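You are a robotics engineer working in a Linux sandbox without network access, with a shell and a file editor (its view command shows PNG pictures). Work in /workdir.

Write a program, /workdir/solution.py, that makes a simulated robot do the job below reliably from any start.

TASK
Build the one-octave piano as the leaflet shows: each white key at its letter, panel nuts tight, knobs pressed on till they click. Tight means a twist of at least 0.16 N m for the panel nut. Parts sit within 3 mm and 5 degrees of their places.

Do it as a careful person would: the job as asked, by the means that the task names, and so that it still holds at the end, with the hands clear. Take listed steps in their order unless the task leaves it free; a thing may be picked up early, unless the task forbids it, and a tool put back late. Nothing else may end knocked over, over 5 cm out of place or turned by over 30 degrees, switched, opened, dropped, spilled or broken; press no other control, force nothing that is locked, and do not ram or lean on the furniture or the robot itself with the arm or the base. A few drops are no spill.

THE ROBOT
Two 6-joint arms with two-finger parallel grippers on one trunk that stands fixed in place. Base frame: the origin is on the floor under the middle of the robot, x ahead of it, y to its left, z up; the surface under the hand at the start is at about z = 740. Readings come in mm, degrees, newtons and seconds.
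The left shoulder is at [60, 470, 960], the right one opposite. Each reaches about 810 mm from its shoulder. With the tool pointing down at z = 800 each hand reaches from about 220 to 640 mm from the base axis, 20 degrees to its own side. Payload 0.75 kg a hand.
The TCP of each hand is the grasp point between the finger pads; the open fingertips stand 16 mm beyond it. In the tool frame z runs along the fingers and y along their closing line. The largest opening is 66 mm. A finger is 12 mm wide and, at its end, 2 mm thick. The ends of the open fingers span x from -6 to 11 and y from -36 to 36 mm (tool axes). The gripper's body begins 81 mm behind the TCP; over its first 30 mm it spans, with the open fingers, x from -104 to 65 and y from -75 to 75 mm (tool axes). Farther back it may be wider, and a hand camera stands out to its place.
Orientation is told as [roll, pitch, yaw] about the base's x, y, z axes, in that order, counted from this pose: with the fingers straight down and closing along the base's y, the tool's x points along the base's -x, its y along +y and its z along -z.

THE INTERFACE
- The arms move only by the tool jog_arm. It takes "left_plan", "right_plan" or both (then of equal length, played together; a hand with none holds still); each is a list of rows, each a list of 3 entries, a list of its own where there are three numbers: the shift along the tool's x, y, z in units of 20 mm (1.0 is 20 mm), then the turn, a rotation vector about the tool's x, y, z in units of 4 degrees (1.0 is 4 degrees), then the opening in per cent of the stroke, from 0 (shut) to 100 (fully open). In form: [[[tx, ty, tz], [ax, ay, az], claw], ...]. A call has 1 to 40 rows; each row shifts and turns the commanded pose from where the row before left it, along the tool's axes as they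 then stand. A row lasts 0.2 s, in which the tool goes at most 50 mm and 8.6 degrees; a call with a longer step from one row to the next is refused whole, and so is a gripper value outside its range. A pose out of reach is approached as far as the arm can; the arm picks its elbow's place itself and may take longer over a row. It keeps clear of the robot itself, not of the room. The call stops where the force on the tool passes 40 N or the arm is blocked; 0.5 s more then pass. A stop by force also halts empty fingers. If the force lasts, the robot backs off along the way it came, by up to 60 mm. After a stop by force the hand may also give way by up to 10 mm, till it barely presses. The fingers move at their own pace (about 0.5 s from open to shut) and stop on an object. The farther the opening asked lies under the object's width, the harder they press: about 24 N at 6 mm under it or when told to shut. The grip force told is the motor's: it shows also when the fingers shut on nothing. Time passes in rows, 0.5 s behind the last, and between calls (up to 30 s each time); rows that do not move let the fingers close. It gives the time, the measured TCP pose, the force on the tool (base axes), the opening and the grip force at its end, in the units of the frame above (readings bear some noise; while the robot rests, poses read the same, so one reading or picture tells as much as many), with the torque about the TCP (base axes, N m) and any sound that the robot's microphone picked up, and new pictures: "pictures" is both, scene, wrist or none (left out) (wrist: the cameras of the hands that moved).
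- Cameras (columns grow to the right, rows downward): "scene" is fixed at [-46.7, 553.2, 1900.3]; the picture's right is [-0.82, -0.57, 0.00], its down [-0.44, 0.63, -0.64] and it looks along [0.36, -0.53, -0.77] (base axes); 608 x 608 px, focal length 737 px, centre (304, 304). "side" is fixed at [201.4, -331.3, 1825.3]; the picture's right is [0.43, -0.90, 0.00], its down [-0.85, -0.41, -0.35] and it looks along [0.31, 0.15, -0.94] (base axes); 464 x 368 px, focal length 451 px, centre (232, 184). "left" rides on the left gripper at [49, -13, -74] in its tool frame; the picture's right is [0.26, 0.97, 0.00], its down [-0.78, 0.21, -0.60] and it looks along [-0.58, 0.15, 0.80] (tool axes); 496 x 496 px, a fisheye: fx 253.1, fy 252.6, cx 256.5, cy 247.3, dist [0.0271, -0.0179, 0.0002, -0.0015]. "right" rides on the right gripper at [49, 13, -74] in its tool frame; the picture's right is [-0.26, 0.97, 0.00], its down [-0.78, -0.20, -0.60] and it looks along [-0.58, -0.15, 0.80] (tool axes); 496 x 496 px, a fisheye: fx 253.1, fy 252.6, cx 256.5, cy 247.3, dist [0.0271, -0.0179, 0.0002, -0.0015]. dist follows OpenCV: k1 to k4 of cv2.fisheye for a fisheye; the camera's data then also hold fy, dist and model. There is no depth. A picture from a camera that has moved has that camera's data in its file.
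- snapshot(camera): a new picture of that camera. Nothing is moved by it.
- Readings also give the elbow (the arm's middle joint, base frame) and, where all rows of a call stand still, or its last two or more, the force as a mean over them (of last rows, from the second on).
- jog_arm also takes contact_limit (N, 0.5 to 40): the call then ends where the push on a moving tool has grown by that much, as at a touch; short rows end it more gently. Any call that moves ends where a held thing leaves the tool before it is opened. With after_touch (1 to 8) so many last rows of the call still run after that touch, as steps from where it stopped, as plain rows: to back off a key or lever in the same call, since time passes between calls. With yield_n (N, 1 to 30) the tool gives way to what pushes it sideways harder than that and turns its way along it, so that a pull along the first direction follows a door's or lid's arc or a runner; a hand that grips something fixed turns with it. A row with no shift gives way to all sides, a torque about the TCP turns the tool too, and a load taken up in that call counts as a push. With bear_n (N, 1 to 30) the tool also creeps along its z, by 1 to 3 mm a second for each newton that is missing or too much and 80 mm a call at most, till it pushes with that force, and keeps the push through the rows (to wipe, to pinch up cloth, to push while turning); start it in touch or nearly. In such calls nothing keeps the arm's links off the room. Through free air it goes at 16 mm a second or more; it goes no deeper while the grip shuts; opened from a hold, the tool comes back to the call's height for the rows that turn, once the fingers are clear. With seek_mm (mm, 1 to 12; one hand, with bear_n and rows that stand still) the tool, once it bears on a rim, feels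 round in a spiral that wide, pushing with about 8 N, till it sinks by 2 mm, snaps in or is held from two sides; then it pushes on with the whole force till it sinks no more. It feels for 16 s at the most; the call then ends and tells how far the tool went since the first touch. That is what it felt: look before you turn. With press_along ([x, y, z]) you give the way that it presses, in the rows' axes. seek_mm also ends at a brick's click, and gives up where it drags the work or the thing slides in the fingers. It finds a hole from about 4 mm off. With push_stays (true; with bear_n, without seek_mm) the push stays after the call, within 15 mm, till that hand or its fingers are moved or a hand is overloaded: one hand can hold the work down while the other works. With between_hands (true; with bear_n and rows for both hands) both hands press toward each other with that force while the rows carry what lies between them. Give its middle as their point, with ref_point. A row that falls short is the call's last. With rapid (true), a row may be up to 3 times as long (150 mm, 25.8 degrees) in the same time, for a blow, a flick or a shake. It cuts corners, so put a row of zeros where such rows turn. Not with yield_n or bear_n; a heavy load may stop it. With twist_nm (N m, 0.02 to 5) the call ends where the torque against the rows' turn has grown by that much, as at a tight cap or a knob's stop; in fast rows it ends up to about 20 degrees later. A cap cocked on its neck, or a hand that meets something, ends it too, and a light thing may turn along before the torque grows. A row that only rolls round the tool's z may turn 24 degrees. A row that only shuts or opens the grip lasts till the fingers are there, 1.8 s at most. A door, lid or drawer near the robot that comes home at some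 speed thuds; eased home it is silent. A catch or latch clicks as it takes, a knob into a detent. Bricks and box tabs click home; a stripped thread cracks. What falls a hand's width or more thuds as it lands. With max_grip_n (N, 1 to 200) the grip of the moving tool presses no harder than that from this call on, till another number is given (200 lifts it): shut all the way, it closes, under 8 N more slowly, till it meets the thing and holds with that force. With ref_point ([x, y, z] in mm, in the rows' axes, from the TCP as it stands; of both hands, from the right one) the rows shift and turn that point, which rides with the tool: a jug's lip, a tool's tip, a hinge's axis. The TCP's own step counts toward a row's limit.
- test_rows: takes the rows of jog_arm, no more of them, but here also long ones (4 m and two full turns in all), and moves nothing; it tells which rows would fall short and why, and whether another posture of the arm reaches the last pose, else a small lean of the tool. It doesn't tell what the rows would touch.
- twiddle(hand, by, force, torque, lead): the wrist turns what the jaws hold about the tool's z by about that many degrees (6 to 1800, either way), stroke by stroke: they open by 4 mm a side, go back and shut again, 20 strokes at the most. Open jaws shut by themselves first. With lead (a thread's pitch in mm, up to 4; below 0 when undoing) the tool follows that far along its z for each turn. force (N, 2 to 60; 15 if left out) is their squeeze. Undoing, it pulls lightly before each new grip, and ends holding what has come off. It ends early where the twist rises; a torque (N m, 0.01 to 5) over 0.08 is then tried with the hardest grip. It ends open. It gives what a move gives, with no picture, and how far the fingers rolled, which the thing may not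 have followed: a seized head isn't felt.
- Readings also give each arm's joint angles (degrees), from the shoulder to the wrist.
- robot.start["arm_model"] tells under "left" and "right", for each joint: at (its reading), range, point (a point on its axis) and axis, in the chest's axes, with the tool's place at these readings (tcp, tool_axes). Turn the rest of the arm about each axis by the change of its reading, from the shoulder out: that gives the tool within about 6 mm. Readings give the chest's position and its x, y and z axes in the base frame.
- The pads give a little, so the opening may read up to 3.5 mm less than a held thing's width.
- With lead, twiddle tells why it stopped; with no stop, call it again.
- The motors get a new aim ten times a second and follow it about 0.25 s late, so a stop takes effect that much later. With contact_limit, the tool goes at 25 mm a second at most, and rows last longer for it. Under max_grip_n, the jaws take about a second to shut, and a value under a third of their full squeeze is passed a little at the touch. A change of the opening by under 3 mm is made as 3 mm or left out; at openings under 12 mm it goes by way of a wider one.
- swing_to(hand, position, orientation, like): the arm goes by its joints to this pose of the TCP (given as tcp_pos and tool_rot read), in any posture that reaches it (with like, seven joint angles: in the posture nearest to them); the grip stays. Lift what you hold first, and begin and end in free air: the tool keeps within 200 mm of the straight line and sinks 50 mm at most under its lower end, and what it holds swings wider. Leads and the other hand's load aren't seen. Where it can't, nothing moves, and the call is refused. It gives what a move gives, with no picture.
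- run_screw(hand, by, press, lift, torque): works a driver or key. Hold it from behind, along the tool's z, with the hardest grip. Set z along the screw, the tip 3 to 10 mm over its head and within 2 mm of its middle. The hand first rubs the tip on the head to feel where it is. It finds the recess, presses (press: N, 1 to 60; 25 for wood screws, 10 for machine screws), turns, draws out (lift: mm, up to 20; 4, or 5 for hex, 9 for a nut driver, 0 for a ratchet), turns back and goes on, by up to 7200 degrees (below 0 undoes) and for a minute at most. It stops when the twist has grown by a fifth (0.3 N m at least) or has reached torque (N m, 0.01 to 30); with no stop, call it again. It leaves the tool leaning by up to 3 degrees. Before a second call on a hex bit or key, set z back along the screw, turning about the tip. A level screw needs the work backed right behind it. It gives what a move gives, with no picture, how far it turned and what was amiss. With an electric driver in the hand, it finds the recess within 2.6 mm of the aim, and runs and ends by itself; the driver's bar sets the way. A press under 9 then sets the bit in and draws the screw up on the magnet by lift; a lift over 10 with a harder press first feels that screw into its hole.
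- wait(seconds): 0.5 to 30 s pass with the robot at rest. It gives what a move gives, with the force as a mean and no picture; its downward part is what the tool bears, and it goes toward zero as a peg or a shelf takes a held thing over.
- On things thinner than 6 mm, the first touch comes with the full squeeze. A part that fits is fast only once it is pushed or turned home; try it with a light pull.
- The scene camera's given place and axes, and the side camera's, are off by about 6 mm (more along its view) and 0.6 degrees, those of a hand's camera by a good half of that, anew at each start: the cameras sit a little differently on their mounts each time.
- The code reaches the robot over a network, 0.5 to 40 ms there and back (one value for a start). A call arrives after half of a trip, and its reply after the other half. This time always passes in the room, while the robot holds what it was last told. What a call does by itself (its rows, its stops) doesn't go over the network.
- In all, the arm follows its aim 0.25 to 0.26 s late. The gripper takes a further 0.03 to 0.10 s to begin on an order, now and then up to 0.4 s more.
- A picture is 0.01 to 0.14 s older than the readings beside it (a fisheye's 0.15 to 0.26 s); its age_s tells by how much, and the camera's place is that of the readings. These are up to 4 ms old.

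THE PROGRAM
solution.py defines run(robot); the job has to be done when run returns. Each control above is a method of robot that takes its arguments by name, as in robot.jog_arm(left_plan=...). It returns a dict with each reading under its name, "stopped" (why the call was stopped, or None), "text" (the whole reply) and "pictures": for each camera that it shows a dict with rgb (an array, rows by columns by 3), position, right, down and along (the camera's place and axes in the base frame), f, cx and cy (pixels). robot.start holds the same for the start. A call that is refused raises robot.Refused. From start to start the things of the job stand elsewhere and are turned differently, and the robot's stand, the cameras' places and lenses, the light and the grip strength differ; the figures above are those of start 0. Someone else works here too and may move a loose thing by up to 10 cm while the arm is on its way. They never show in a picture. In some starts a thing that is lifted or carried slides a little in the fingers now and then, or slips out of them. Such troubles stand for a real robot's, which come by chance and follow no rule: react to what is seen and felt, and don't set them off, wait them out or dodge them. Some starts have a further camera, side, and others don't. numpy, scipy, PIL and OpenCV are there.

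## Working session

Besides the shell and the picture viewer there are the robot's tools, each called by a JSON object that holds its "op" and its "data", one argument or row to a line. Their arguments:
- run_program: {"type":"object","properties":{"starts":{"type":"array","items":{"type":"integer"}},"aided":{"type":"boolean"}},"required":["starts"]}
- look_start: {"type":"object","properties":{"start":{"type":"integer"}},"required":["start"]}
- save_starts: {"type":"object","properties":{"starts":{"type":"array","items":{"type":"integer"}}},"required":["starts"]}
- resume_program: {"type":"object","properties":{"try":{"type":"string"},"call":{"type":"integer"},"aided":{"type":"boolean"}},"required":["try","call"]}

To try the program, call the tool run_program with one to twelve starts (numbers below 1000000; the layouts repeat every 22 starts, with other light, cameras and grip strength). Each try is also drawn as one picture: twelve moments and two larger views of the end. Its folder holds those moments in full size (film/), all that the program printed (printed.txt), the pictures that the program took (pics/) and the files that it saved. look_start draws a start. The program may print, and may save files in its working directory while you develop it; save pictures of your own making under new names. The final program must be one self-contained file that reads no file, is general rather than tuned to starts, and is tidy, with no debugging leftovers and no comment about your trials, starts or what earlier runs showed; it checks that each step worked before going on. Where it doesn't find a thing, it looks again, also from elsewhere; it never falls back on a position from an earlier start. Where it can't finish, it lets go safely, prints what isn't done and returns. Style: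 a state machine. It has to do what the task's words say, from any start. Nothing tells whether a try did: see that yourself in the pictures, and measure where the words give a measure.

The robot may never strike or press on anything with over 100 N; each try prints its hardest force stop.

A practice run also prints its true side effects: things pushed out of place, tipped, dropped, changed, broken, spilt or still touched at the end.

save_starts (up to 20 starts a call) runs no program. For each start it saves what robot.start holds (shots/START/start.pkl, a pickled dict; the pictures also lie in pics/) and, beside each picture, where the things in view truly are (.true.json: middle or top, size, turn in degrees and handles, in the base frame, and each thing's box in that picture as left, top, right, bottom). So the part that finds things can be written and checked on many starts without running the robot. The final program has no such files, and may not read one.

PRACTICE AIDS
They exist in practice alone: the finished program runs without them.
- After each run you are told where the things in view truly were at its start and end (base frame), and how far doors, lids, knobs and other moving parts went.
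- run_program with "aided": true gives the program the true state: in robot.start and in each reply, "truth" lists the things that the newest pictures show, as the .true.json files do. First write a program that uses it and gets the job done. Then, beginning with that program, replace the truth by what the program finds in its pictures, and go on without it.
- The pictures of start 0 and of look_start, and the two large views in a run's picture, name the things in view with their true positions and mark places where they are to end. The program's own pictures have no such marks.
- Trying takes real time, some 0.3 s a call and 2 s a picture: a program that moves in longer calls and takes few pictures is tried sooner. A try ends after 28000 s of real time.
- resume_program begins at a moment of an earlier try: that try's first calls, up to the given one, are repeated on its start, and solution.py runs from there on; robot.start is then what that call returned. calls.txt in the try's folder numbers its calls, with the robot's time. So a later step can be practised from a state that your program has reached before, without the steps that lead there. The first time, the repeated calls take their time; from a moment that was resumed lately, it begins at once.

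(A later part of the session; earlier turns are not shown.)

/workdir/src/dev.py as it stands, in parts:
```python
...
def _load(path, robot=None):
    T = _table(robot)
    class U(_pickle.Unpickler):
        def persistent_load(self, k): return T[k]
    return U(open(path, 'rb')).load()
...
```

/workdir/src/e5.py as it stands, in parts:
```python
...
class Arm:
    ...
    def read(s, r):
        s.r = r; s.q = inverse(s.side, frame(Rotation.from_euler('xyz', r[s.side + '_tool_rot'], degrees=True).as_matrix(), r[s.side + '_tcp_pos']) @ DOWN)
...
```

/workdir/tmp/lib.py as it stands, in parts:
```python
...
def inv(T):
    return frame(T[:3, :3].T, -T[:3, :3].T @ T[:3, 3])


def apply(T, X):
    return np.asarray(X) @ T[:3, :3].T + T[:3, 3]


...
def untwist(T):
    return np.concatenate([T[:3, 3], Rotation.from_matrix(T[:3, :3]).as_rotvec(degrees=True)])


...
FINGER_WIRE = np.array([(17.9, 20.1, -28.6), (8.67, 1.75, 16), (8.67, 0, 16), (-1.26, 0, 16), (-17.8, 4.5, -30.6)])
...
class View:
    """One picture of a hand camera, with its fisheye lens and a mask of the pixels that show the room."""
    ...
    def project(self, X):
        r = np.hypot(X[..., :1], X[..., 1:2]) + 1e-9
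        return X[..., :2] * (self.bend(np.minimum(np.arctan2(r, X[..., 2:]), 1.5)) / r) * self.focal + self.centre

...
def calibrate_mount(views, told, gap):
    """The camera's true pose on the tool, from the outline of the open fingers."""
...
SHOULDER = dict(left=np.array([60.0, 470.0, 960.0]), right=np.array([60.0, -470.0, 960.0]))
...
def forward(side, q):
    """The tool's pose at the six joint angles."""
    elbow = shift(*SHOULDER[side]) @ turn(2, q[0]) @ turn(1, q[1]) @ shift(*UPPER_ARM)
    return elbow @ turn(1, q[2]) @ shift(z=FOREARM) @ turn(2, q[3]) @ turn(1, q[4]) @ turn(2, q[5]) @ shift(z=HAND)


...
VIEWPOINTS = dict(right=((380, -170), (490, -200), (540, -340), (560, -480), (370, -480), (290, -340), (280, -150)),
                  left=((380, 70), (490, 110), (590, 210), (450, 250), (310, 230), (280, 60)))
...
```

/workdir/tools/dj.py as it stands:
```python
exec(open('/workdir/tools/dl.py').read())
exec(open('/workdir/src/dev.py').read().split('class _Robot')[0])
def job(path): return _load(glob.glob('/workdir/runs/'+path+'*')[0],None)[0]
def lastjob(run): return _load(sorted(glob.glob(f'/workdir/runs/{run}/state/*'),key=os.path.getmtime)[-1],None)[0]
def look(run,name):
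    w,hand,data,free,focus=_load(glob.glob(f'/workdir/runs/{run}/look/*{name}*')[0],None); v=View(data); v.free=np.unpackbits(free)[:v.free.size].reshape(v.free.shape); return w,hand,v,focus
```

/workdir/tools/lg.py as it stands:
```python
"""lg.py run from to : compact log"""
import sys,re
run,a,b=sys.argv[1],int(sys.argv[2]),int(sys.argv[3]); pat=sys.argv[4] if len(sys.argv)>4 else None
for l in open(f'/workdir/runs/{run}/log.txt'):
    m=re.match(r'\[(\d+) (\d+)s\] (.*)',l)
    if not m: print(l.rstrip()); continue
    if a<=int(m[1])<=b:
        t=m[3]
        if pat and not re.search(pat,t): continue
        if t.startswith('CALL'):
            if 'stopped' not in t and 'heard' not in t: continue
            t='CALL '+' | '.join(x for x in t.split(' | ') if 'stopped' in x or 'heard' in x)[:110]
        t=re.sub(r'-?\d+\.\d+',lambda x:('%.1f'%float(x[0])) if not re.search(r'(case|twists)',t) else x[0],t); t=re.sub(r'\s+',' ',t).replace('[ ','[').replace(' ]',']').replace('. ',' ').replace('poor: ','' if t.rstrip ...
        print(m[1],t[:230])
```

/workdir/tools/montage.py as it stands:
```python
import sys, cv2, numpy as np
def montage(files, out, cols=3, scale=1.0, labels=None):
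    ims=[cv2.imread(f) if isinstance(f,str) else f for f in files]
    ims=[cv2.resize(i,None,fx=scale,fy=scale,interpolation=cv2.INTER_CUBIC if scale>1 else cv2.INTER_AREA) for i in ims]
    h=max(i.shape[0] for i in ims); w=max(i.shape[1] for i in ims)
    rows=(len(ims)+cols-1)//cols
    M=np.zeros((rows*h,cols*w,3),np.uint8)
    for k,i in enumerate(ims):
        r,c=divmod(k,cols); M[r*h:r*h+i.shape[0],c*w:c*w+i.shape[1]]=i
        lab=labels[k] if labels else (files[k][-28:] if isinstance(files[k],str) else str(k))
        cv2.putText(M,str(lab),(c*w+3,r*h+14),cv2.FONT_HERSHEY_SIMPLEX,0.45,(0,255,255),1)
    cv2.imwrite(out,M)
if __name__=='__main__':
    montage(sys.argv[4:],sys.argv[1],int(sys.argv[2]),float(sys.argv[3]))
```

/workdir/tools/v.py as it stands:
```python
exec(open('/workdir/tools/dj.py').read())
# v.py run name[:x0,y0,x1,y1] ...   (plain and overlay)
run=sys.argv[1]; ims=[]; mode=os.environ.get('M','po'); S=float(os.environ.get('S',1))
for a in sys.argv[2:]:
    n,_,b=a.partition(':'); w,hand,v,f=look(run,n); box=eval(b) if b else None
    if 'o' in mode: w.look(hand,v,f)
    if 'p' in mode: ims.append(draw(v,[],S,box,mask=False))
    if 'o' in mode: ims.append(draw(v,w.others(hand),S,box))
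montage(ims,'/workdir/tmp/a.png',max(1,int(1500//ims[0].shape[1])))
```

```bash
cd /workdir; python tools/lg.py 032_start33 1 125 | cut -c1-190 | head -75; grep -h "twists" runs/032*/log.txt | cut -c1-120
```

```text
11 look 0011_001 r 4.8s jump 10.6 case 0.76/516 +case +contact board +key C +key D +key E +wide key C +black key 1 +left nut +yellow knob 
12 look 0012_002 r 2.9s jump 0.6 case 0.76/526 +key D key D=>key G key E=>key B 
13 look 0013_003 r 2.6s jump 0.6 case 0.72/461 +key F +black key 2 +top panel 
14 look 0014_004 r 1.0s jump 0.3 case 0.69/399 
15 look 0015_005 r 1.5s jump 0.5 case 0.75/478 
16 look 0016_006 r 2.2s jump 0.4 case 0.76/273 +black key 3 +right nut +red knob 
17 look 0017_007 r 1.4s jump 0.5 case 0.77/170 +black key 4 
18 look 0018_008 r 1.5s jump 1.1 case 0.00/0 
19 look 0019_009 r 1.1s jump 0.1 case 0.59/63 
20 look 0020_010 r 1.2s jump 0.4 case 0.64/384 
28 look 0028_011 l 2.1s jump 4.7 case 0.70/554 +key E +key A 
29 look 0029_012 l 1.0s jump 0.3 case 0.67/159 +black key 5 +green knob 
30 look 0030_013 l 0.1s jump 0.2 case 0.63/94 
31 look 0031_014 l 0.1s jump 0.4 case 0.52/51 
32 look 0032_015 l 0.4s jump 0.9 case 0.79/203 
33 look 0033_016 l 0.6s jump 0.9 case 0.66/252 
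34 look 0034_017 l 0.1s jump 0.8 case 0.72/89 
35 look 0035_018 l 0.1s jump 0.6 case 0.00/0 
36 look 0036_019 l 0.1s jump 0.7 case 0.59/119 
36 PULL contact board tip [107.5 -68 15.] from [609.3 -124.6] -84 to [579.9 -141.7] -90
40 look 0040_020 r 0.5s jump 0.4 case 0.68/456 case 0.68/456 
44  down [-1.1 0.8 -2.2]
48  down [-1.1 0.7 -2.3]
52  down [-1.0 0.7 -2.5]
58 look 0058_021 r 0.2s jump 0.5 case 0.75/632 case 0.75/632 
58 PICK contact board right tip [0 8.9 3.9] lean -10 head 180 span 12 open 24 
59 look 0059_022 r 0.7s jump 4.9 case 0.75/154 contact board 0.74/242 
63  down [3.5 2.3 -4.8]
67  down [2.1 2.2 -5.1]
71  down [2.8 1.8 -4.7]
72  TROUBLE the fingers did not get down round the contact board
72 RECOVER contact board 
74 look 0074_023 r 0.3s jump 2.5 case 0.80/214 
74 PICK contact board right tip [0 8.9 3.9] lean -10 head 180 span 12 open 24 
75 look 0075_024 r 0.1s jump 0.9 case 0.71/153 contact board 0.78/301 
79  down [3.0 1.1 -4.7]
83  down [3.1 1.1 -4.7]
87  down [2.6 1.5 -4.8]
88  TROUBLE the fingers did not get down round the contact board
88 RECOVER contact board 
90 look 0090_025 r 0.3s jump 2.3 case 0.78/201 
90 PICK contact board right tip [0 8.9 3.9] lean -10 head 180 span 12 open 24 
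93 look 0093_026 r 0.2s jump 0.7 case 0.63/180 contact board 0.80/260 
97  down [2.9 0.9 -4.7]
101  down [3.1 2.2 -4.6]
105  down [2.0 0.4 -4.7]
106  TROUBLE the fingers did not get down round the contact board
106 RECOVER contact board 
108 look 0108_027 r 0.4s jump 2.1 case 0.77/227 
108 PICK contact board right tip [0 8.9 3.9] lean -10 head 180 span 12 open 24 
109 look 0109_028 r 0.1s jump 0.5 case 0.60/201 contact board 0.79/262 
113  down [3.3 2.2 -4.7]
117  down [2.7 1.8 -4.6]
121  down [7.7 5.0 -11.4]
122  TROUBLE the fingers did not get down round the contact board
122 RECOVER contact board 
124 look 0124_029 r 0.4s jump 1.9 case 0.71/236 
124 PICK contact board right tip [15 8.9 3.4] lean -5 head 180 span 12 open 24 
125 look 0125_030 r 0.2s jump 0.9 case 0.65/236 contact board 0.78/253 
[736 1492s]    twists [0.   0.   0.19 0.27 0.2  0.19 0.21 0.15 0.11 0.15] 20.9 26.9
[840 1714s]    twists [0.   0.   0.19 0.24 0.29 0.24] 21.3 27.1
[695 1400s]    twists [0.   0.   0.18 0.27 0.29] 20.8 32.6
[798 1624s]    twists [0.   0.   0.14 0.12 0.13 0.17 0.19 0.25 0.24] 20.8 33.5
[717 1444s]    twists [0.   0.   0.06 0.11 0.19 0.16 0.23 0.28 0.23 0.2 ] 21.3 22.1
[817 1670s]    twists [0.   0.   0.17 0.16 0.13 0.09 0.06 0.07 0.06 0.08] 21.0 21.9
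[846 1720s]    twists [0.   0.   0.21 0.21 0.16 0.11 0.13 0.13 0.1  0.04] 21.1 21.8
[710 1438s]    twists [0.   0.   0.06 0.11 0.16 0.19 0.25 0.28] 21.0 29.8
[804 1655s]    twists [0.   0.   0.19 0.26 0.29] 21.0 30.5
[692 1333s]    twists [0.   0.   0.09 0.13 0.13 0.21 0.14 0.22 0.23 0.28] 20.6 31.6
[804 1562s]    twists [0.   0.   0.11 0.16 0.21 0.23 0.27 0.26] 21.0 30.9
[822 1813s]    twists [0.   0.   0.19 0.24 0.28 0.3 ] 21.1 21.9
[912 2032s]    twists [0.   0.   0.16 0.2  0.14 0.18 0.17 0.11 0.12 0.08] 21.1 22.2
[935 2066s]    twists [0.   0.   0.25 0.26] 21.1 22.3
[711 1431s]    twists [0.   0.   0.15 0.17 0.25 0.2  0.21 0.19 0.19 0.19] 21.2 28.5
[830 1679s]    twists [0.   0.   0.18 0.12 0.05 0.05 0.1  0.17 0.2  0.22] 20.9 28.1
[725 1476s]    twists [0.   0.   0.13 0.14 0.2  0.26 0.3 ] 21.0 25.9
[826 1702s]    twists [0.   0.   0.19 0.24 0.22 0.29 0.29] 21.0 25.4
[748 1456s]    twists [0.   0.   0.08 0.1  0.08 0.11 0.09 0.17 0.15 0.2 ] 21.1 21.0
[777 1497s]    twists [0.   0.   0.17 0.08 0.05 0.09 0.05 0.13 0.13 0.19] 21.1 20.9
[814 1549s]    twists [0.   0.   0.14 0.16 0.09 0.07 0.05 0.06 0.12 0.2 ] 21.1 20.7
[843 1589s]    twists [0.   0.   0.12 0.17 0.02 0.11 0.1  0.05 0.1  0.18] 21.1 21.0
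[872 1630s]    twists [0.   0.   0.18 0.16 0.09 0.06 0.07 0.06 0.13 0.15] 21.1 21.2
[901 1671s]    twists [0.   0.   0.24 0.13 0.11 0.16 0.08 0.09 0.11 0.14] 21.1 21.0
[665 1376s]    twists [0.   0.   0.19 0.23 0.32 0.25] 21.1 26.1
```

```bash
cd /workdir; cat tools/mv.py | head -20; python tools/mv.py 032_start33 40 72 | cut -c1-220; python - <<'E'
exec(open('/workdir/tools/dj.py').read())
np.set_printoptions(suppress=True,precision=2,linewidth=200)
for r in sorted(glob.glob('/workdir/runs/032_*')):
    r=r.split('/')[-1]; j=lastjob(r)
    for s,h in j.world.hands.items():
        if s=='right': print(r,s,h.mount[:3,3],h.errors[0],h.errors[1])
E
```

```text
exec(open('/workdir/tools/dj.py').read())
run,a,b=sys.argv[1],int(sys.argv[2]),int(sys.argv[3])
for n,clock,side,q0,aims,q,target,sag,fr,state,F,gap in pickle.load(open(f'/workdir/runs/{run}/moves.pkl','rb')):
    if a<=n<=b: print(n,state,len(aims),'q',q.round(1),'aim-q',(aims[-1]-q).round(2),'short',None if target is None else (target-q).round(2),'sag',sag[:3].round(2),fr[:3].round(2),F)
40 PULL 18 q [24.5 49.8 60.4  1.8 68.2 17.4] aim-q [ 0.22 -0.38 -0.86  0.01  0.34  0.11] short [ 0.06 -0.24  0.09  0.05  0.23  0.07] sag [ 0.07 -0.88 -0.49] [0.09 0.74 0.46] [-7.1, -4.4, 0.9]
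41 PULL 6 q [25.4 49.7 64.4 -0.2 62.7 18.8] aim-q [ 0.06 -0.47 -0.06 -0.09 -0.11  0.31] short [-0.02 -0.27 -0.04 -0.06  0.03  0.24] sag [ 0.08 -0.92 -0.47] [0.09 0.73 0.45] [1.2, 0.3, 1.8]
42 PULL 2 q [25.4 51.3 63.1  0.6 63.  18.5] aim-q [-0.25 -0.67 -0.48  0.02 -0.13  0.04] short [-0.24 -0.41  0.45 -0.05 -0.28  0.05] sag [ 0.08 -0.97 -0.48] [0.09 0.71 0.45] [-6.6, -2.6, 1.4]
43 PULL 2 q [24.9 52.1 62.9  1.1 62.9 18.3] aim-q [-0.16 -0.22 -1.05  0.13 -0.05 -0.25] short [-0.01  0.29 -0.38  0.09  0.08 -0.26] sag [-0.02 -1.14 -0.29] [0.14 0.63 0.37] [-5.5, -1.3, 1.7]
44 PULL 2 q [24.7 53.6 60.9  1.8 64.1 17.4] aim-q [-0.22 -0.4  -0.32  0.12 -0.47 -0.01] short [-0.06 -0.02  0.52  0.04 -0.46  0.09] sag [-0.02 -1.05 -0.42] [0.14 0.67 0.42] [-8.3, -3.4, 5.0]
45 PULL 5 q [25.3 50.  64.4 -0.2 62.9 19. ] aim-q [ 0.17 -2.33  0.15 -0.09 -0.56  0.21] short [ 0.06 -0.6   0.05  0.01 -0.25  0.1 ] sag [-0.04 -1.06 -0.26] [0.15 0.67 0.36] [8.6, 4.3, -2.3]
46 PULL 2 q [25.1 50.7 64.3  0.6 62.1 18.4] aim-q [-0.22 -0.17 -1.37  0.07  0.31  0.11] short [-0.03  0.22 -0.75 -0.03  0.62  0.17] sag [-0.04 -1.06 -0.26] [0.15 0.67 0.36] [-5.8, -2.4, 1.8]
47 PULL 2 q [24.8 52.3 62.7  1.1 62.8 18.3] aim-q [-0.16 -0.25 -1.15  0.19  0.23 -0.28] short [ 0.04  0.02 -0.21  0.11  0.18 -0.31] sag [-0.05 -0.97 -0.49] [0.15 0.71 0.46] [-6.0, -2.4, 0.5]
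48 PULL 2 q [24.7 53.4 61.2  1.7 63.8 17.6] aim-q [-0.26 -0.11 -0.85  0.27  0.04 -0.26] short [-0.07  0.15  0.19  0.13 -0.1  -0.14] sag [-0.04 -0.97 -0.56] [0.15 0.71 0.49] [-6.9, -3.5, 4.9]
49 PULL 5 q [25.3 49.8 64.8  0.1 62.5 19. ] aim-q [ 0.18 -2.1  -0.41 -0.3   0.16  0.13] short [ 0.09 -0.45 -0.37 -0.24  0.21  0.06] sag [-0.06 -0.92 -0.5 ] [0.16 0.73 0.46] [7.7, 2.7, -3.1]
50 PULL 2 q [25.1 51.  63.6  0.6 62.7 18.6] aim-q [-0.26 -0.34 -0.97  0.12  0.14 -0.29] short [-0.04 -0.14 -0.01 -0.07  0.05 -0.11] sag [-0.06 -0.92 -0.5 ] [0.16 0.73 0.46] [-6.2, -3.1, 0.4]
51 PULL 2 q [24.9 52.5 62.4  1.2 63.  17.9] aim-q [-0.3  -0.46 -0.86  0.12  0.12 -0.09] short [-0.06 -0.18  0.11 -0.03  0.    0.15] sag [-0.08 -0.98 -0.51] [0.16 0.7  0.46] [-7.1, -3.5, 1.4]
52 PULL 2 q [24.6 53.4 61.2  2.  63.8 17.2] aim-q [-0.26 -0.21 -0.69  0.03 -0.05  0.17] short [ 0.    0.15  0.22 -0.11 -0.17  0.35] sag [-0.1  -1.04 -0.47] [0.17 0.68 0.45] [-7.8, -4.0, 4.7]
54 PULL 10 q [25.4 45.4 77.1  2.1 55.  23.8] aim-q [ 0.09 -1.62  0.53 -0.15  0.45  0.25] short [ 0.01  0.07  0.52 -0.15  0.53  0.12] sag [-0.1  -0.99 -0.41] [0.17 0.7  0.42] [10.9, 6.1, -2.5]
55 PULL 1 q [25.4 46.  75.9  2.  56.5 23.9] aim-q [ 0.1  -0.22 -1.03 -0.23  0.3   0.2 ] short [ 0.02  0.08 -0.2  -0.13  0.25  0.08] sag [-0.1  -0.99 -0.41] [0.17 0.7  0.42] [-8.3, -4.8, 5.2]
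57 PULL 4 q [25.4 44.7 75.2  1.6 58.8 24.2] aim-q [-0.12 -2.27 -0.64  0.13  0.19  0.03] short [ 0.   -0.58  0.18  0.15  0.14 -0.02] sag [-0.1  -0.99 -0.41] [0.17 0.7  0.42] [-0.3, 0.6, -2.5]
58 PULL 8 q [31.7 56.6 35.9  1.7 86.1 30.7] aim-q [ 0.02 -0.41 -0.76  0.19  0.03  0.1 ] short [-0.06 -0.11  0.06  0.11 -0.02 -0.02] sag [-0.1  -0.99 -0.41] [0.17 0.7  0.42] [-9.1, -6.6, -0.9]
59 PICK 22 q [ 36.4  39.4  84.2  11.2  48.4 129.1] aim-q [ 0.14 -2.13 -0.09 -0.08  0.11  0.22] short [ 0.08 -0.43 -0.11 -0.19  0.18  0.1 ] sag [-0.11 -1.01 -0.4 ] [0.17 0.69 0.41] [4.6, 3.3, -2.2]
60 PICK 4 q [ 38.   39.5  87.4   8.5  42.5 131.7] aim-q [-0.1  -0.46  0.02  0.1  -0.14 -0.32] short [-0.05 -0.1   0.03  0.03 -0.1  -0.3 ] sag [-0.09 -1.09 -0.41] [0.17 0.72 0.41] [-0.1, 0.8, 2.1]
61 PICK 2 q [ 37.6  41.   86.5   9.7  42.4 130.2] aim-q [-0.26 -0.42 -0.69  0.09 -0.06 -0.07] short [ 0.01 -0.03  0.13  0.01  0.01  0.03] sag [-0.09 -1.1  -0.41] [0.17 0.71 0.41] [-4.2, -4.2, 1.2]
62 PICK 2 q [ 37.3  42.4  85.8  10.5  42.6 129.5] aim-q [-0.25 -0.42 -0.68  0.15  0.04 -0.19] short [ 0.01 -0.01  0.06  0.06 -0.03 -0.11] sag [-0.09 -1.12 -0.36] [0.17 0.71 0.39] [-4.8, -3.4, 1.8]
63 PICK 2 q [ 37.   43.1  84.7  11.6  43.2 128.5] aim-q [-0.22  0.04 -0.45  0.    0.04 -0.02] short [ 0.03  0.45  0.26 -0.11 -0.01  0.11] sag [-0.08 -1.12 -0.34] [0.17 0.71 0.38] [-5.4, -4.4, 8.5]
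64 PICK 5 q [ 37.5  39.9  87.    9.2  42.8 130.3] aim-q [ 0.31 -2.24  0.29 -0.47 -0.31  0.75] short [ 0.23 -0.41  0.25 -0.38 -0.24  0.65] sag [-0.08 -1.12 -0.34] [0.17 0.71 0.38] [4.1, 2.2, -3.5]
65 PICK 2 q [ 37.4  41.1  86.4   9.6  42.5 130. ] aim-q [-0.26 -0.54 -0.57  0.31 -0.02 -0.16] short [-0.   -0.13  0.14  0.2   0.05 -0.03] sag [-0.08 -1.12 -0.34] [0.17 0.71 0.38] [-4.8, -3.7, 0.9]
66 PICK 2 q [ 37.1  42.3  85.9  10.7  42.7 129.2] aim-q [-0.2  -0.4  -0.82  0.28  0.11 -0.2 ] short [ 0.06  0.09 -0.19  0.05  0.04 -0.05] sag [-0.09 -1.17 -0.28] [0.17 0.68 0.35] [-3.3, -1.7, 2.8]
67 PICK 2 q [ 36.7  43.   84.9  11.9  43.2 128.1] aim-q [-0.03  0.14 -0.73 -0.09  0.12  0.18] short [ 0.2   0.59 -0.01 -0.35  0.03  0.35] sag [-0.07 -1.14 -0.34] [0.16 0.7  0.38] [-5.7, -5.5, 8.0]
68 PICK 5 q [ 37.5  39.7  87.2   9.3  42.8 130.3] aim-q [ 0.27 -2.02  0.07 -0.38 -0.2   0.53] short [ 0.17 -0.18  0.03 -0.34 -0.16  0.45] sag [-0.07 -1.14 -0.34] [0.16 0.7  0.38] [4.9, 4.0, -2.9]
69 PICK 2 q [ 37.3  40.9  86.3  10.1  42.7 129.8] aim-q [-0.24 -0.38 -0.57  0.1  -0.12 -0.19] short [-0.01  0.07  0.15 -0.16 -0.08 -0.02] sag [-0.07 -1.14 -0.34] [0.16 0.7  0.38] [-4.1, -3.3, 1.9]
70 PICK 2 q [ 37.   42.3  86.   10.8  42.6 129. ] aim-q [-0.23 -0.25 -0.93  0.15  0.22 -0.15] short [ 0.01  0.15 -0.3  -0.01  0.15  0.03] sag [-0.07 -1.11 -0.28] [0.16 0.71 0.35] [-2.9, -3.6, 2.0]
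71 PICK 2 q [ 36.7  43.1  84.7  11.9  43.3 127.9] aim-q [-0.15  0.18 -0.69 -0.14  0.15  0.22] short [ 0.09  0.52  0.07 -0.29  0.01  0.39] sag [-0.07 -1.07 -0.37] [0.16 0.73 0.39] [-5.9, -3.0, 7.1]
72 PICK 5 q [ 37.3  39.9  87.    9.3  42.9 130.4] aim-q [ 0.33 -2.09  0.13 -0.44 -0.26  0.34] short [ 0.22 -0.38  0.1  -0.31 -0.21  0.19] sag [-0.04 -0.91 -0.35] [0.15 0.8  0.38] [5.1, 3.8, -2.7]
032_start25 right [ 51.69  16.11 -78.3 ] [-2.99 -0.36 -0.08 -0.14  0.2   0.  ] [ 0.66 -0.22 -0.25 -1.63 -1.63 -1.6 ]
032_start30 right [ 44.46  10.05 -71.83] [-0.18  2.3   1.47 -0.21  0.21  0.  ] [ 0.28 -0.38  0.01  2.3  -2.87  3.34]
032_start33 right [ 52.62  12.76 -73.77] [-1.67 -0.04  3.87 -0.6  -0.05  0.  ] [ 0.09 -0.27 -0.53 -1.16  1.99  0.88]
032_start35 right [ 45.16  11.44 -68.93] [-3.79  0.58  0.81 -0.13  0.22  0.  ] [ 0.36 -0.3  -0.12 -1.69 -0.31 -0.55]
032_start36 right [ 49.09   9.4  -66.85] [ 1.78 -0.38  0.24  0.12  0.08  0.  ] [-0.37  0.01 -0.43  2.    1.91  1.53]
032_start38 right [ 48.5   10.95 -73.54] [-0.14 -1.56 -0.76  0.01  0.06  0.  ] [-0.59 -0.17 -0.21  1.45  1.37  1.29]
032_start40 right [ 49.73  13.14 -72.88] [-0.52 -2.74 -0.4  -0.02  0.47  0.  ] [-0.54 -0.32 -0.62  0.4  -1.12  0.9 ]
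032_start41 right [ 45.79  14.11 -73.46] [-2.52  3.46  1.05 -0.44 -0.22  0.  ] [ 1.29  0.32 -0.29 -4.85 -1.32  2.6 ]
032_start42 right [ 48.24  11.18 -72.63] [ 6.72 -0.75 -0.07  0.14  0.18  0.  ] [-0.93 -0.3  -0.07  2.92 -0.23 -1.34]
032_start43 right [ 47.52  13.39 -73.17] [-1.35 -0.29  1.24 -0.12 -0.04  0.  ] [ 0.55 -0.24  0.29 -0.95 -1.18  2.3 ]
032_start44 right [ 46.49  10.42 -76.37] [ 0.03 -2.    0.53 -0.05  0.24  0.  ] [-0.75 -0.3  -0.13  2.29  1.58 -0.72]
032_start45 right [ 45.79  12.12 -70.37] [ 0.51 -0.92  1.12 -0.04  0.01  0.  ] [-0.4  -0.27  0.23  1.45 -1.38  0.35]
```

```bash
cd /workdir; M=o S=1.5 python tools/v.py 032_start33 0059_ 0011_ ; python tools/lg.py 032_start33 125 215 'down|look|PICK' | cut -c1-150
```

```text
125 look 0125_030 r 0.2s jump 0.9 case 0.65/236 contact board 0.78/253 
129  down [2.2 2.1 -5.1]
133  down [1.7 1.6 -5.1]
137  down [2 1.4 -5.0]
138  TROUBLE the fingers did not get down round the contact board
140 look 0140_031 r 0.4s jump 1.4 case 0.62/240 
140 PICK contact board right tip [30 8.9 3.9] lean 10 head 0 span 12 open 17 
142 look 0142_032 r 0.2s jump 4.8 case 0.58/474 contact board 0.60/245 
146  down [-1.5 -1.5 -5.0]
150  down [-3.0 -1.8 -4.6]
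154  down [-6.1 -5.1 -11.8]
155  TROUBLE the fingers did not get down round the contact board
157 look 0157_033 r 0.4s jump 3.5 case 0.67/437 
157 PICK contact board right tip [0 3 3.4] lean 5 head -90 span 13 open 25 [390 -25.]
160 look 0160_034 r 0.9s jump 3.5 case 0.63/381 key D 0.89/130 
164  down [0.8 0.3 -4.0]
168  down [-0.8 0.9 -3.8]
172  down [-0.7 -0.2 -3.6]
173  TROUBLE the fingers did not get down round the key D
175 look 0175_035 r 0.1s jump 2.5 case 0.62/214 
175 PICK contact board right tip [0 3 3.4] lean 5 head -90 span 13 open 25 [390 -25.]
176 look 0176_036 r 0.1s jump 0.1 case 0.66/348 key D 0.87/134 
180  down [0.3 1.2 -3.7]
184  down [-0.0 -0.2 -3.6]
188  down [0.5 0.3 -3.5]
189  TROUBLE the fingers did not get down round the key D
191 look 0191_037 r 0.1s jump 2.3 case 0.60/220 
191 PICK contact board right tip [0 3 3.4] lean 5 head -90 span 13 open 25 [390 -25.]
192 look 0192_038 r 0.1s jump 0.6 case 0.65/337 key D 0.88/134 
196  down [0.4 -0.4 -3.8]
200  down [0.5 -0.7 -3.7]
204  down [0.1 -0.3 -3.5]
205  TROUBLE the fingers did not get down round the key D
```

View /workdir/tmp/a.png

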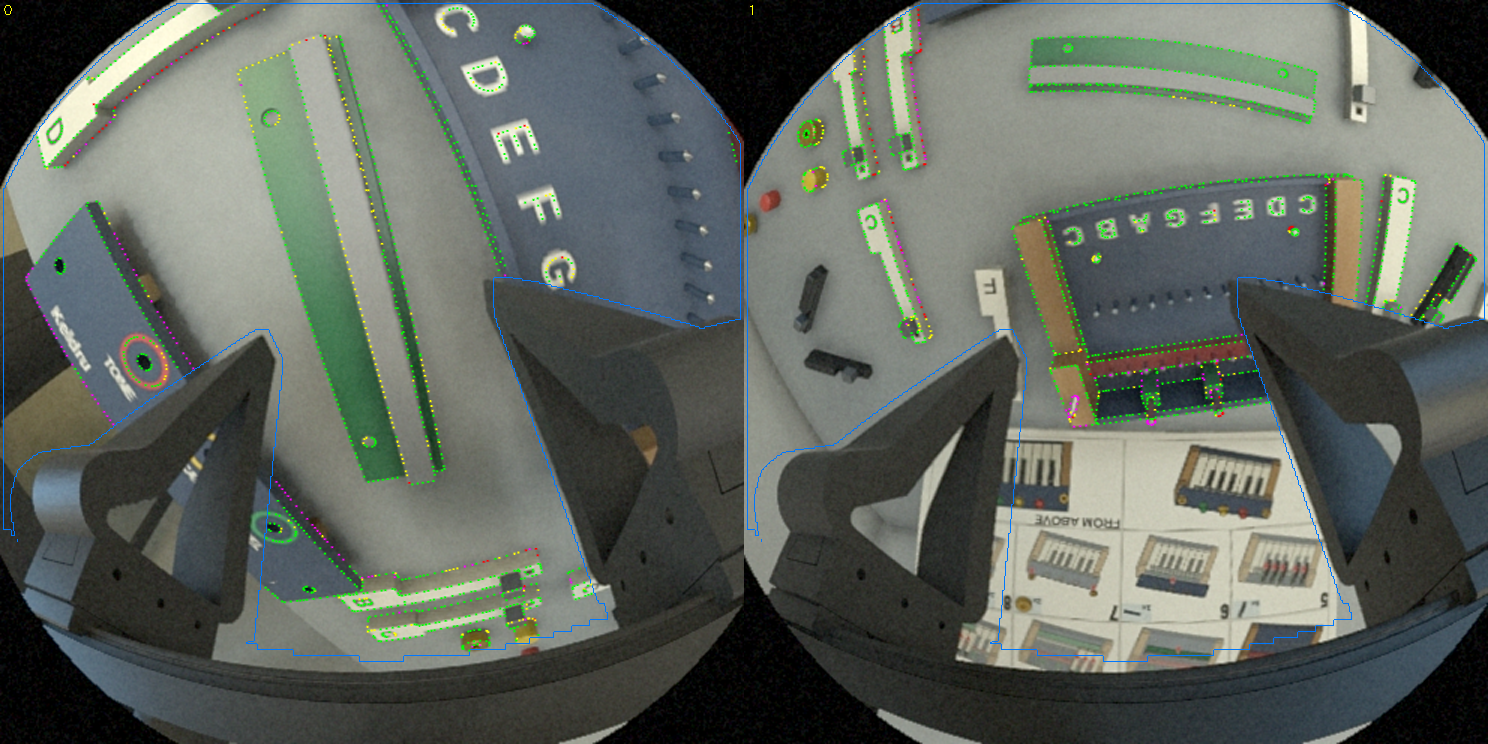

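```bash
cd /workdir; cat tools/dl.py | head -40; ls runs/032_start33/pics | head -30; cat runs/032_start33/pics/$(ls runs/032_start33/pics | grep right.json | head -2 | tail -1); head -12 runs/032_start33/calls.txt | cut -c1-150
```

```text
import glob, pickle, sys, time, json, os
os.environ.setdefault('OPENBLAS_NUM_THREADS','1')
_src=''.join(open(f).read() for f in sorted(glob.glob('/workdir/lib/*.py')))
open('/workdir/tmp/lib.py','w').write(_src)
exec(compile(_src,'/workdir/tmp/lib.py','exec'))
np.set_printoptions(suppress=True,linewidth=220,precision=2)
sys.path.insert(0,'/workdir/tools')
from montage import montage
def truth(start):
    T={}
    for f in sorted(glob.glob(f'/workdir/shots/{start%22}/pics/*.true.json'),key=lambda f:'scene' not in f):
        for t in json.load(open(f))['things']: T.setdefault((t['name'],tuple(t['centre'])),t)
    return list(T.values())
def draw(view, scene, S=1, box=None, gamma=0.7, mask=True):
    im=(255*(np.clip(view.rgb[:,:,::-1],0,255)/255)**gamma).astype(np.uint8)
    im=cv2.resize(im,None,fx=S,fy=S,interpolation=cv2.INTER_CUBIC)
    if mask:
        m=cv2.resize(view.free,None,fx=S,fy=S,interpolation=cv2.INTER_NEAREST); cs,_=cv2.findContours(m,cv2.RETR_LIST,cv2.CHAIN_APPROX_NONE); cv2.drawContours(im,cs,-1,(255,120,0),1)
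    if scene:
      pr=Probes(view,scene,range(len(scene)),1,4)
      if len(pr.uv):
        sh,w=pr.nearest(np.zeros(len(pr.uv)),3.0); q=w/(pr.strength+1e-9)*(1+(sh/1.8)**2)**2
        for uv,s,w,st in zip(pr.uv,sh,q,pr.strength):
            if st<0.05: continue
            c=(0,255,0) if (w>0.3 and abs(s)<0.6) else (0,255,255) if (w>.3 and abs(s)<1.3) else (0,0,255) if w>0.3 else (255,0,255)
            p=((uv+.5)*S-.5)
            cv2.circle(im,(int(round(p[0]*8)),int(round(p[1]*8))),4 if S<2 else 7,c,-1,cv2.LINE_AA,3)
    if box is not None: im=im[int(box[1]*S):int(box[3]*S),int(box[0]*S):int(box[2]*S)]
    return im
000_left.json
000_left.png
000_right.json
000_right.png
000_scene.json
000_scene.png
000_side.json
000_side.png
005_right.json
005_right.png
006_right.json
006_right.png
008_right.json
008_right.png
009_right.json
009_right.png
011_right.json
011_right.png
012_right.json
012_right.png
013_right.json
013_right.png
015_right.json
015_right.png
016_right.json
016_right.png
018_right.json
018_right.png
019_right.json
019_right.png
{"position": [234.8, -138.1, 998.6], "right": [0.2523, 0.9677, -0.0032], "down": [0.7752, -0.2001, 0.5993], "along": [0.5793, -0.1536, -0.8005], "f": 253.1, "cx": 256.5, "cy": 247.3, "fy": 252.6, "dist": [0.0271, -0.0179, 0.0002, -0.0015], "model": "fisheye", "age_s": 0.177}1 0.8 s swing_to
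2 1.5 s swing_to
3 6.4 s jog_arm
4 9.6 s jog_arm
5 12.3 s jog_arm
6 14.8 s jog_arm
7 17.6 s jog_arm
8 19.9 s jog_arm
9 22.3 s jog_arm
10 24.4 s jog_arm
11 27.7 s jog_arm
12 34.3 s jog_arm
```

```bash
cd /workdir; cat > tools/mt.py <<'E'
exec(open('/workdir/tools/dj.py').read())
def sets(run,side):
    fs=sorted(glob.glob(f'/workdir/runs/{run}/pics/*_{side}.png'))[1:1+len(VIEWPOINTS[side])]
    views=[]
    for f in fs:
        d=json.load(open(f[:-3]+'json')); d['rgb']=cv2.imread(f)[:,:,::-1]; views.append(View(d))
    for f in sorted(glob.glob(f'/workdir/runs/{run}/look/*'))[:40]:
        w,hand,data,free,focus=_load(f,None)
        if hand.side==side: return views, inv(forward(side,hand.q))@View(data).told, hand.mount
def cache():
    p='/workdir/tmp/mounts.pkl'; C=pickle.load(open(p,'rb')) if os.path.exists(p) else {}
    for r in sorted(glob.glob('/workdir/runs/0*')):
        r=r.split('/')[-1]; s=int(r.split('start')[1])
        if int(r[:3])<25 or not glob.glob(f'/workdir/runs/{r}/state/0000*'): continue
        for side in SHOULDER:
            if (s,side) in C: continue
            try: x=sets(r,side)
            except Exception as e: print(r,e); continue
            if x: C[s,side]=(r,x[1],x[2])
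    pickle.dump(C,open(p,'wb')); return C
def views_of(r,side):
    out=[]
    for f in sorted(glob.glob(f'/workdir/runs/{r}/pics/*_{side}.png'))[1:1+len(VIEWPOINTS[side])]:
        d=json.load(open(f[:-3]+'json')); d['rgb']=cv2.imread(f)[:,:,::-1]; out.append(View(d))
    return out
def wire(views,mount,S=1.5,gap=66):
    im=np.mean([v.rgb for v in views],0)[:,:,::-1]; im=cv2.resize((255*(im/255)**.6).astype(np.uint8),None,fx=S,fy=S)
    for side in (-1,1):
        W=(FINGER_WIRE+(0,gap/2,0))*(1,side,1)
        for a in (0,2,3):
            for u in np.linspace(0,1,14):
                p=(views[0].project(apply(inv(mount),W[a]+u*(W[a+1]-W[a])))+.5)*S-.5; cv2.circle(im,tuple(int(v*8) for v in p),8,(0,0,255),-1,cv2.LINE_AA,3)
    return im[int(150*S):int(470*S)]
if __name__=='__main__':
    C=cache()
    for (s,side),(r,told,old) in sorted(C.items()):
        m=calibrate_mount(views_of(r,side),told,66.)
        print(s,side[0],told[:3,3],untwist(inv(told)@m),'vs old',untwist(inv(old)@m))
E
python tools/mt.py | awk '{print}' | cut -c1-150 | sed 's/  */ /g'
```

```text
0 l [ 48.23 -12.02 -74.35] [-1.64 -0.62 -2.21 -0.02 0.33 -0.19] vs old [0. 0. 0. 0. 0. 0.]
0 r [ 48.11 12.84 -74.16] [ 0.68 -0.28 -3.51 0.14 -0.2 0.11] vs old [0. 0. 0. 0. 0. 0.]
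1 l [ 48.25 -13.41 -74.35] [-1.63 -4.58 5.85 0.07 0.65 -0.08] vs old [-0.22 -0.05 -0.11 -0.05 0.14 -0.01]
1 r [ 48.8 12.34 -74.04] [-2.32 -2.48 1.33 -0.08 0.21 -0.08] vs old [-0.11 -0.01 -0.15 -0.03 0.06 0.02]
2 l [ 49.32 -12.89 -74.17] [-5.87 -1.29 1.78 0.39 -0.18 0.26] vs old [0. 0. 0. 0. 0. 0.]
2 r [ 48.52 13.43 -74.08] [-3.82 0.56 1.79 0.36 -0.22 0.21] vs old [0. 0. 0. 0. 0. 0.]
3 l [ 47.8 -12.3 -74.15] [-2.27 -4.23 2.46 0.33 0.54 -0.19] vs old [-0.08 0.06 -0.11 0.03 0.05 0.02]
3 r [ 47.63 12.57 -74.04] [ 3.2 0.66 -6.55 0.07 -0.41 0.06] vs old [ 0.13 -0.02 -0.07 0.01 -0.06 0.06]
4 l [ 48.95 -13.46 -74.21] [ 4.23 2.15 2.94 -0.08 0.56 -0.14] vs old [ 0.16 0.13 -0.12 0.06 -0.09 -0.02]
4 r [ 49.01 12.84 -74.15] [-0.82 -1.01 -4.11 0.3 0.25 -0.09] vs old [-0.14 0.02 -0.17 -0.01 0.08 0.02]
5 l [ 48.3 -13.7 -74.2] [-2.52 0.97 4.37 -0.17 0.33 0.36] vs old [0. 0. 0. 0. 0. 0.]
5 r [ 49.04 12.49 -74.13] [ 0.74 0.93 2.14 -0.77 0.17 0.15] vs old [0. 0. 0. 0. 0. 0.]
6 l [ 49.39 -13.25 -74.13] [-5.66 2.33 -1.92 -0.16 0.68 -0.02] vs old [-0.19 -0.13 -0.16 -0.12 0.08 -0.01]
6 r [ 49.09 13.24 -73.89] [ 2.78 0.6 -0.38 -0.13 -0.12 0.21] vs old [ 0.29 -0.14 -0.08 -0.1 -0.15 0.01]
7 l [ 48.68 -11.88 -74.2 ] [ 0.94 -0.26 9.64 0.01 -0.2 -0.16] vs old [0. 0. 0. 0. 0. 0.]
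7 r [ 48.08 12.99 -73.96] [ 2.49 3.12 6.61 -0.44 -0.06 0.09] vs old [0. 0. 0. 0. 0. 0.]
8 l [ 48. -12.55 -74.43] [-2.44 0.22 2.18 -0.21 0.07 0.36] vs old [ 0.07 -0.09 -0.18 -0.12 -0.04 -0.02]
8 r [ 48.59 12.45 -74. ] [ 1.04 2.15 -0.79 -0.28 -0.15 0.11] vs old [ 0.31 -0.15 -0.2 -0.13 -0.17 0.01]
9 l [ 48.46 -11.72 -74.2 ] [ 1.44 -0.11 1.62 0.49 0.19 0.22] vs old [ 0.16 0.06 -0.01 0.06 -0.09 0.02]
9 r [ 48.07 12.4 -74.38] [ 1.74 2.54 -0.77 0.07 0.13 0.09] vs old [ 0.05 0.13 0.06 0.1 -0.03 0.01]
10 l [ 48.62 -13.6 -74.01] [-0.31 -0.38 -3.85 0.41 0.18 -0.08] vs old [ 0.04 0.03 -0.13 -0. -0.03 -0.02]
10 r [ 49.12 13.33 -73.87] [-0.97 -0.43 6.07 -0.31 -0.38 0.02] vs old [ 0.01 -0. 0.08 0.01 -0.01 -0.01]
11 l [ 47.99 -12.65 -74.22] [-3.64 1.29 5.46 -0.3 -0.02 -0.37] vs old [ 0.37 0.08 0.09 0.06 -0.19 0.02]
11 r [ 48.65 12.47 -74.16] [ 1.4 1.92 -1.48 -0.15 0.23 -0.07] vs old [ 0.14 -0.13 0.25 -0.03 -0.09 0.03]
12 l [ 48.77 -11.97 -74.03] [-0.41 3.08 -4.4 0.04 -0.01 0. ] vs old [ 0.18 0.16 -0.35 0.06 -0.07 0.04]
12 r [ 47.85 12.98 -74.25] [ 0.42 -4.54 -1.93 0.06 -0.28 0.3 ] vs old [ 0.19 -0. -0.3 -0.03 -0.1 0.01]
13 l [ 48.53 -11.88 -74.1 ] [ 0.99 -2.5 8.43 -0.29 0.79 -0.15] vs old [-0.08 0. -0.24 -0.06 0.04 0. ]
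13 r [ 48.04 12.64 -73.87] [ 0.15 1.2 -2.87 0.86 -0.31 0.04] vs old [ 0.1 0.21 -0.2 0.11 -0.06 -0.01]
14 l [ 48.91 -13.61 -74.09] [-0.32 -0.55 2.87 -0.11 0.48 -0.14] vs old [-0.11 -0.01 -0.16 -0.04 0.09 -0.02]
14 r [ 49.05 13.47 -73.98] [-0.91 0.51 1.32 0.09 -0.37 0.01] vs old [-0.14 0.07 -0.02 0.05 0.09 0.03]
15 l [ 48.63 -12.26 -74. ] [-1.1 -0.12 -1.69 0.45 0.32 0.17] vs old [-0.06 -0.08 0. -0.06 0.04 -0.01]
15 r [ 48.02 12.62 -73.92] [ 3.06 0.66 3.96 -0.39 0.14 0.18] vs old [-0.15 0.07 -0.07 0.03 0.09 0.01]
16 l [ 47.79 -12.57 -74. ] [-1.71 -3.81 -0.28 -0.17 0.32 -0.36] vs old [ 0.06 -0.11 -0.02 -0.07 -0.05 -0.02]
16 r [ 48.73 11.82 -74.09] [ 3.61 0.14 1.6 -0.28 -0.13 0.29] vs old [-0.08 0.05 -0.04 0.03 0.04 0.01]
17 l [ 48.19 -13.05 -74.26] [ 2.81 1.5 -3.13 0.13 0.58 0.12] vs old [ 0.08 0.12 0.22 0.12 -0.04 0.04]
17 r [ 49.16 12.69 -74.04] [ 4.59 0.71 -4.08 -0.6 -0.1 -0.09] vs old [-0.09 -0.32 0.16 -0.18 0.05 0.04]
18 l [ 49.43 -13.29 -74.16] [-1.42 0.14 -1.58 -0.18 0.6 -0.15] vs old [-0.07 -0.02 -0.2 -0.04 0.03 -0.02]
18 r [ 48.53 13.67 -74.03] [-2.06 0.55 -3.52 -0.25 -0.4 0.07] vs old [ 0.06 -0.05 -0.21 -0.06 -0.03 0.02]
19 l [ 48.69 -12.32 -74.38] [-5.85 1.71 -3.62 -0.38 0.3 0.14] vs old [-0.21 0.13 0.24 0.15 0.13 -0.01]
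19 r [ 47.87 12.9 -74.12] [-1.18 1.46 -2.79 0.12 0.16 0.07] vs old [-0.13 0.01 0.15 0.02 0.07 0. ]
20 l [ 49.45 -13.07 -74.46] [-0.23 1.61 -5.55 -0.02 -0.14 -0.19] vs old [-0.05 -0.05 0.18 -0.01 0.01 -0.04]
20 r [ 48.49 13.65 -74.18] [-1.22 0.46 9.28 -0.05 -0.16 -0.02] vs old [-0.32 0.16 0.16 0.14 0.19 -0.03]
21 l [ 48.38 -13.86 -74.26] [-0.61 3.79 3.18 -0.27 0.03 0.03] vs old [ 0.03 0.05 -0.1 0.03 -0.03 -0.02]
21 r [ 49.02 13.37 -74.14] [-0.68 1.38 5.62 0.05 -0.32 -0.17] vs old [-0.01 0.11 -0.22 0.03 -0. -0.01]
22 l [ 47.61 -12.7 -74.22] [ 2.02 -0.33 -8.19 0.17 -0.02 -0.23] vs old [ 0.18 0.15 -0.03 0.07 -0.09 0.03]
22 r [ 48.73 12.29 -74.1 ] [-0.11 -1.69 8.8 -0.23 -0.37 -0.19] vs old [-0.18 -0.06 0.08 -0.03 0.12 0.02]
23 l [ 49.29 -13.68 -74.2 ] [ 2.61 2.45 7.96 -0.14 0.03 0.1 ] vs old [-0.02 -0.07 0.02 -0.04 -0.01 -0.04]
23 r [ 49.05 13.46 -74.28] [ 1.02 0.89 -0.77 0.02 0.07 0.28] vs old [-0.07 -0.04 0.02 -0.02 0.04 -0.01]
24 l [ 49.3 -13.35 -74.11] [ 2.69 2.78 -0.67 -0.17 0.2 0.03] vs old [ 0.03 0.21 -0.19 0.13 -0. 0.01]
24 r [ 48.52 13.78 -74.39] [ 0.19 2.56 7.69 -0.46 -0.24 0.05] vs old [ 0.13 0.06 -0.15 0.02 -0.08 -0.01]
25 l [ 49.21 -13.88 -74.29] [ 1.13 -1.55 -5.58 -0.3 0.34 -0. ] vs old [-0.22 0.03 0.29 0.06 0.12 -0. ]
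25 r [ 49.28 13.49 -74.21] [ 1.83 0.23 -5.02 0.25 0.07 0.2 ] vs old [-0.09 0.19 0.05 0.12 0.05 -0. ]
26 l [ 49.52 -12.41 -74.52] [-4.87 2.23 5.06 -0.03 0.37 0.02] vs old [ 0.05 -0.05 -0.14 -0.07 -0.04 -0.02]
26 r [ 47.83 13.63 -74.15] [ 1.02 2.25 -4.05 -0.08 -0.11 -0.01] vs old [ 0.13 -0.08 -0.05 -0.04 -0.06 -0. ]
27 l [ 47.86 -12.47 -74.08] [ 1.4 0.88 -4.15 0.03 0.62 -0.06] vs old [ 0.1 0.01 -0.1 0. -0.06 -0. ]
27 r [ 48.54 12.03 -74.13] [-1.46 -1.31 -0.86 -0.2 0.02 -0.4 ] vs old [-0.26 0.04 -0.19 -0.01 0.14 0.03]
28 l [ 48.22 -12.18 -73.92] [-0.23 -2.04 4.39 -0.18 0.58 -0.35] vs old [ 0.14 0.01 0.15 0.03 -0.09 -0.01]
28 r [ 48.21 12.36 -74.43] [ 0.68 -1.75 -3.84 -0.19 -0.12 0.05] vs old [ 0.1 0.07 0.26 0.1 -0.05 -0.01]
29 l [ 47.84 -12.75 -74.36] [ 3.43 -2.01 5.07 -0.03 0.02 -0.06] vs old [-0.01 -0.11 0.03 -0.07 0.01 -0.01]
29 r [ 48.69 12.11 -74.15] [-1.58 -2.49 -3.86 0.05 -0.08 -0.35] vs old [-0.07 -0. -0.05 -0.03 0.03 -0.01]
30 l [ 49.16 -13.6 -74.43] [ 1.36 1.05 2.16 0.01 -0.19 -0.43] vs old [ 0.19 -0.04 -0.01 -0.05 -0.11 -0.01]
30 r [ 48.58 13.78 -74.08] [-2.45 2.6 4.81 0.17 -0.45 0. ] vs old [ 0.12 -0.02 0.06 0.03 -0.09 0.01]
31 l [ 49.2 -13.52 -74.01] [-0.15 1.22 -3.71 -0.08 0.57 -0.13] vs old [-0.13 0.03 0.01 0.02 0.06 0.01]
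31 r [ 48.73 13.44 -74.12] [ 1.85 0.84 -0.16 0.23 -0.05 0.31] vs old [ 0.01 -0. 0.1 0.03 -0.01 -0.01]
32 l [ 49.13 -12.4 -74.09] [-2.85 0.58 -5.09 -0.03 0.56 0.32] vs old [-0.06 -0.1 0.24 -0.02 0.03 -0.02]
32 r [ 48.15 12.82 -73.82] [ 0.57 0.63 -1.73 -0.17 0.2 0.27] vs old [-0.02 -0.24 0.21 -0.12 0.01 0.05]
33 l [ 49.03 -13.34 -74.48] [-2.65 -2.81 0.67 0.16 0.19 0.04] vs old [ 0.14 -0.01 0.1 0. -0.07 0.01]
33 r [ 44.47 12.39 -67.95] [ 2.53 -1.43 -15.61 0.2 -0.15 0.2 ] vs old [ 4.35 1.53 -6.1 0.02 -1.15 0.89]
34 l [ 49.13 -12.28 -74.03] [-1.38 -3.55 4.95 0.01 0.02 -0.12] vs old [-0.18 0.05 -0.02 0.04 0.14 0.01]
34 r [ 48.06 12.91 -74.05] [ 3.78 -0.3 2.54 -0.24 0.08 -0.05] vs old [-0.19 0.12 -0.02 0.1 0.09 -0.02]
35 l [ 48.27 -12.08 -74.17] [-2.94 -0.3 1.4 0.15 0.19 0.19] vs old [-0.12 -0.04 -0.17 -0.06 0.07 0.01]
35 r [ 48.11 12.23 -74.28] [-0.07 -0.63 5.91 -0.03 -0.32 0.24] vs old [-0.05 0.11 -0.21 0.04 0.02 -0.04]
36 l [ 49.08 -13.14 -73.99] [-4.06 -1.59 -0.19 0.09 0.3 -0.65] vs old [-0.1 0.06 -0.15 0.01 0.04 0.03]
36 r [ 48.35 13.63 -74.17] [-3.82 -4.14 5.86 -0.06 -0.24 -0.32] vs old [ 0.47 -0.07 -0.23 -0.04 -0.27 -0.02]
37 l [ 49.15 -13.89 -74.01] [ 4.83 -0.5 0.84 0.09 0.43 -0.16] vs old [ 0.09 0.18 0.07 0.16 -0.05 0.02]
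37 r [ 48.81 13.56 -74.14] [ 1.36 -0.15 0.84 -0.33 -0.01 -0.12] vs old [ 0.16 -0.04 0.01 -0.02 -0.09 0.01]
38 l [ 49.39 -12.59 -74.2 ] [ 0.84 3.43 -5.3 -0.24 0.07 -0.21] vs old [-0.1 -0.11 0.11 -0.03 0.06 0.03]
38 r [ 47.83 13.57 -73.93] [-2.85 -0.22 0.5 0.09 -0.04 0.04] vs old [-0.15 -0. 0.17 0.01 0.09 0.04]
39 l [ 49.68 -12.66 -74.01] [-1.81 2.79 2.51 0.01 0.14 0.17] vs old [ 0.25 -0.2 0.21 -0.1 -0.15 -0.03]
39 r [ 48.08 13.52 -74.18] [-4.04 1.36 2.43 -0.33 0.13 -0.04] vs old [-0.21 -0.01 0.16 0.02 0.12 0.03]
40 l [ 47.9 -12.37 -74.04] [-0.55 0.71 4.07 0.07 0.15 -0.08] vs old [ 0.11 0. -0.05 -0.03 -0.06 0. ]
40 r [ 48.56 12.47 -74.13] [ 0.33 -1.82 0.28 -0.22 -0.01 0.03] vs old [-0.02 -0.02 0.06 -0.02 0.01 0.01]
41 l [ 47.76 -13.53 -74.16] [ 3.86 -0.76 -2.55 -0.07 0.4 -0.06] vs old [ 0.14 0.05 -0.01 0.01 -0.07 0.03]
41 r [ 49.07 12.38 -74.34] [ 2.53 1.63 2.27 -0.21 -0.04 0.31] vs old [ 0.02 -0.03 -0.06 -0.05 -0.01 0.01]
42 l [ 47.91 -12.21 -74.28] [ 0.94 0.1 -3.96 -0.11 0.13 0.25] vs old [ 0.08 0.02 0.13 0.02 -0.05 0.03]
42 r [ 48.32 12.18 -74.1 ] [-0.91 -0.62 1.47 0.05 -0.04 0.33] vs old [ 0.03 -0.01 0.09 0.01 -0.02 -0.02]
43 l [ 48.61 -13.71 -73.8 ] [ 2.91 0.98 -5.28 -0.1 0.65 -0.03] vs old [ 0.02 -0.01 -0.12 -0.02 -0.03 -0.02]
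43 r [ 48.8 12.93 -73.96] [ 0.38 0.55 1.09 -0.88 -0.27 0.45] vs old [-0.39 0.14 -0.21 0.06 0.21 0.03]
44 l [ 48.76 -12.17 -74.09] [ 1.49 0.62 -0.74 0.22 0.34 -0.32] vs old [ 0.24 0.02 0.01 0.02 -0.13 -0.03]
44 r [ 47.82 12.87 -74.33] [-2.27 2.94 -0.4 -0.46 0.23 -0.45] vs old [-0.25 0.17 0.1 0.14 0.13 0.03]
45 l [ 47.62 -12.03 -74.16] [ 1.17 -0.98 6.41 -0.31 0.62 0.14] vs old [-0.3 -0.01 -0.13 -0.02 0.17 -0.03]
45 r [ 48.57 12.23 -74.07] [ 0.62 0.11 4.46 -0. 0.24 0.5 ] vs old [ 0. 0.14 -0.12 0.08 -0. 0.02]
```

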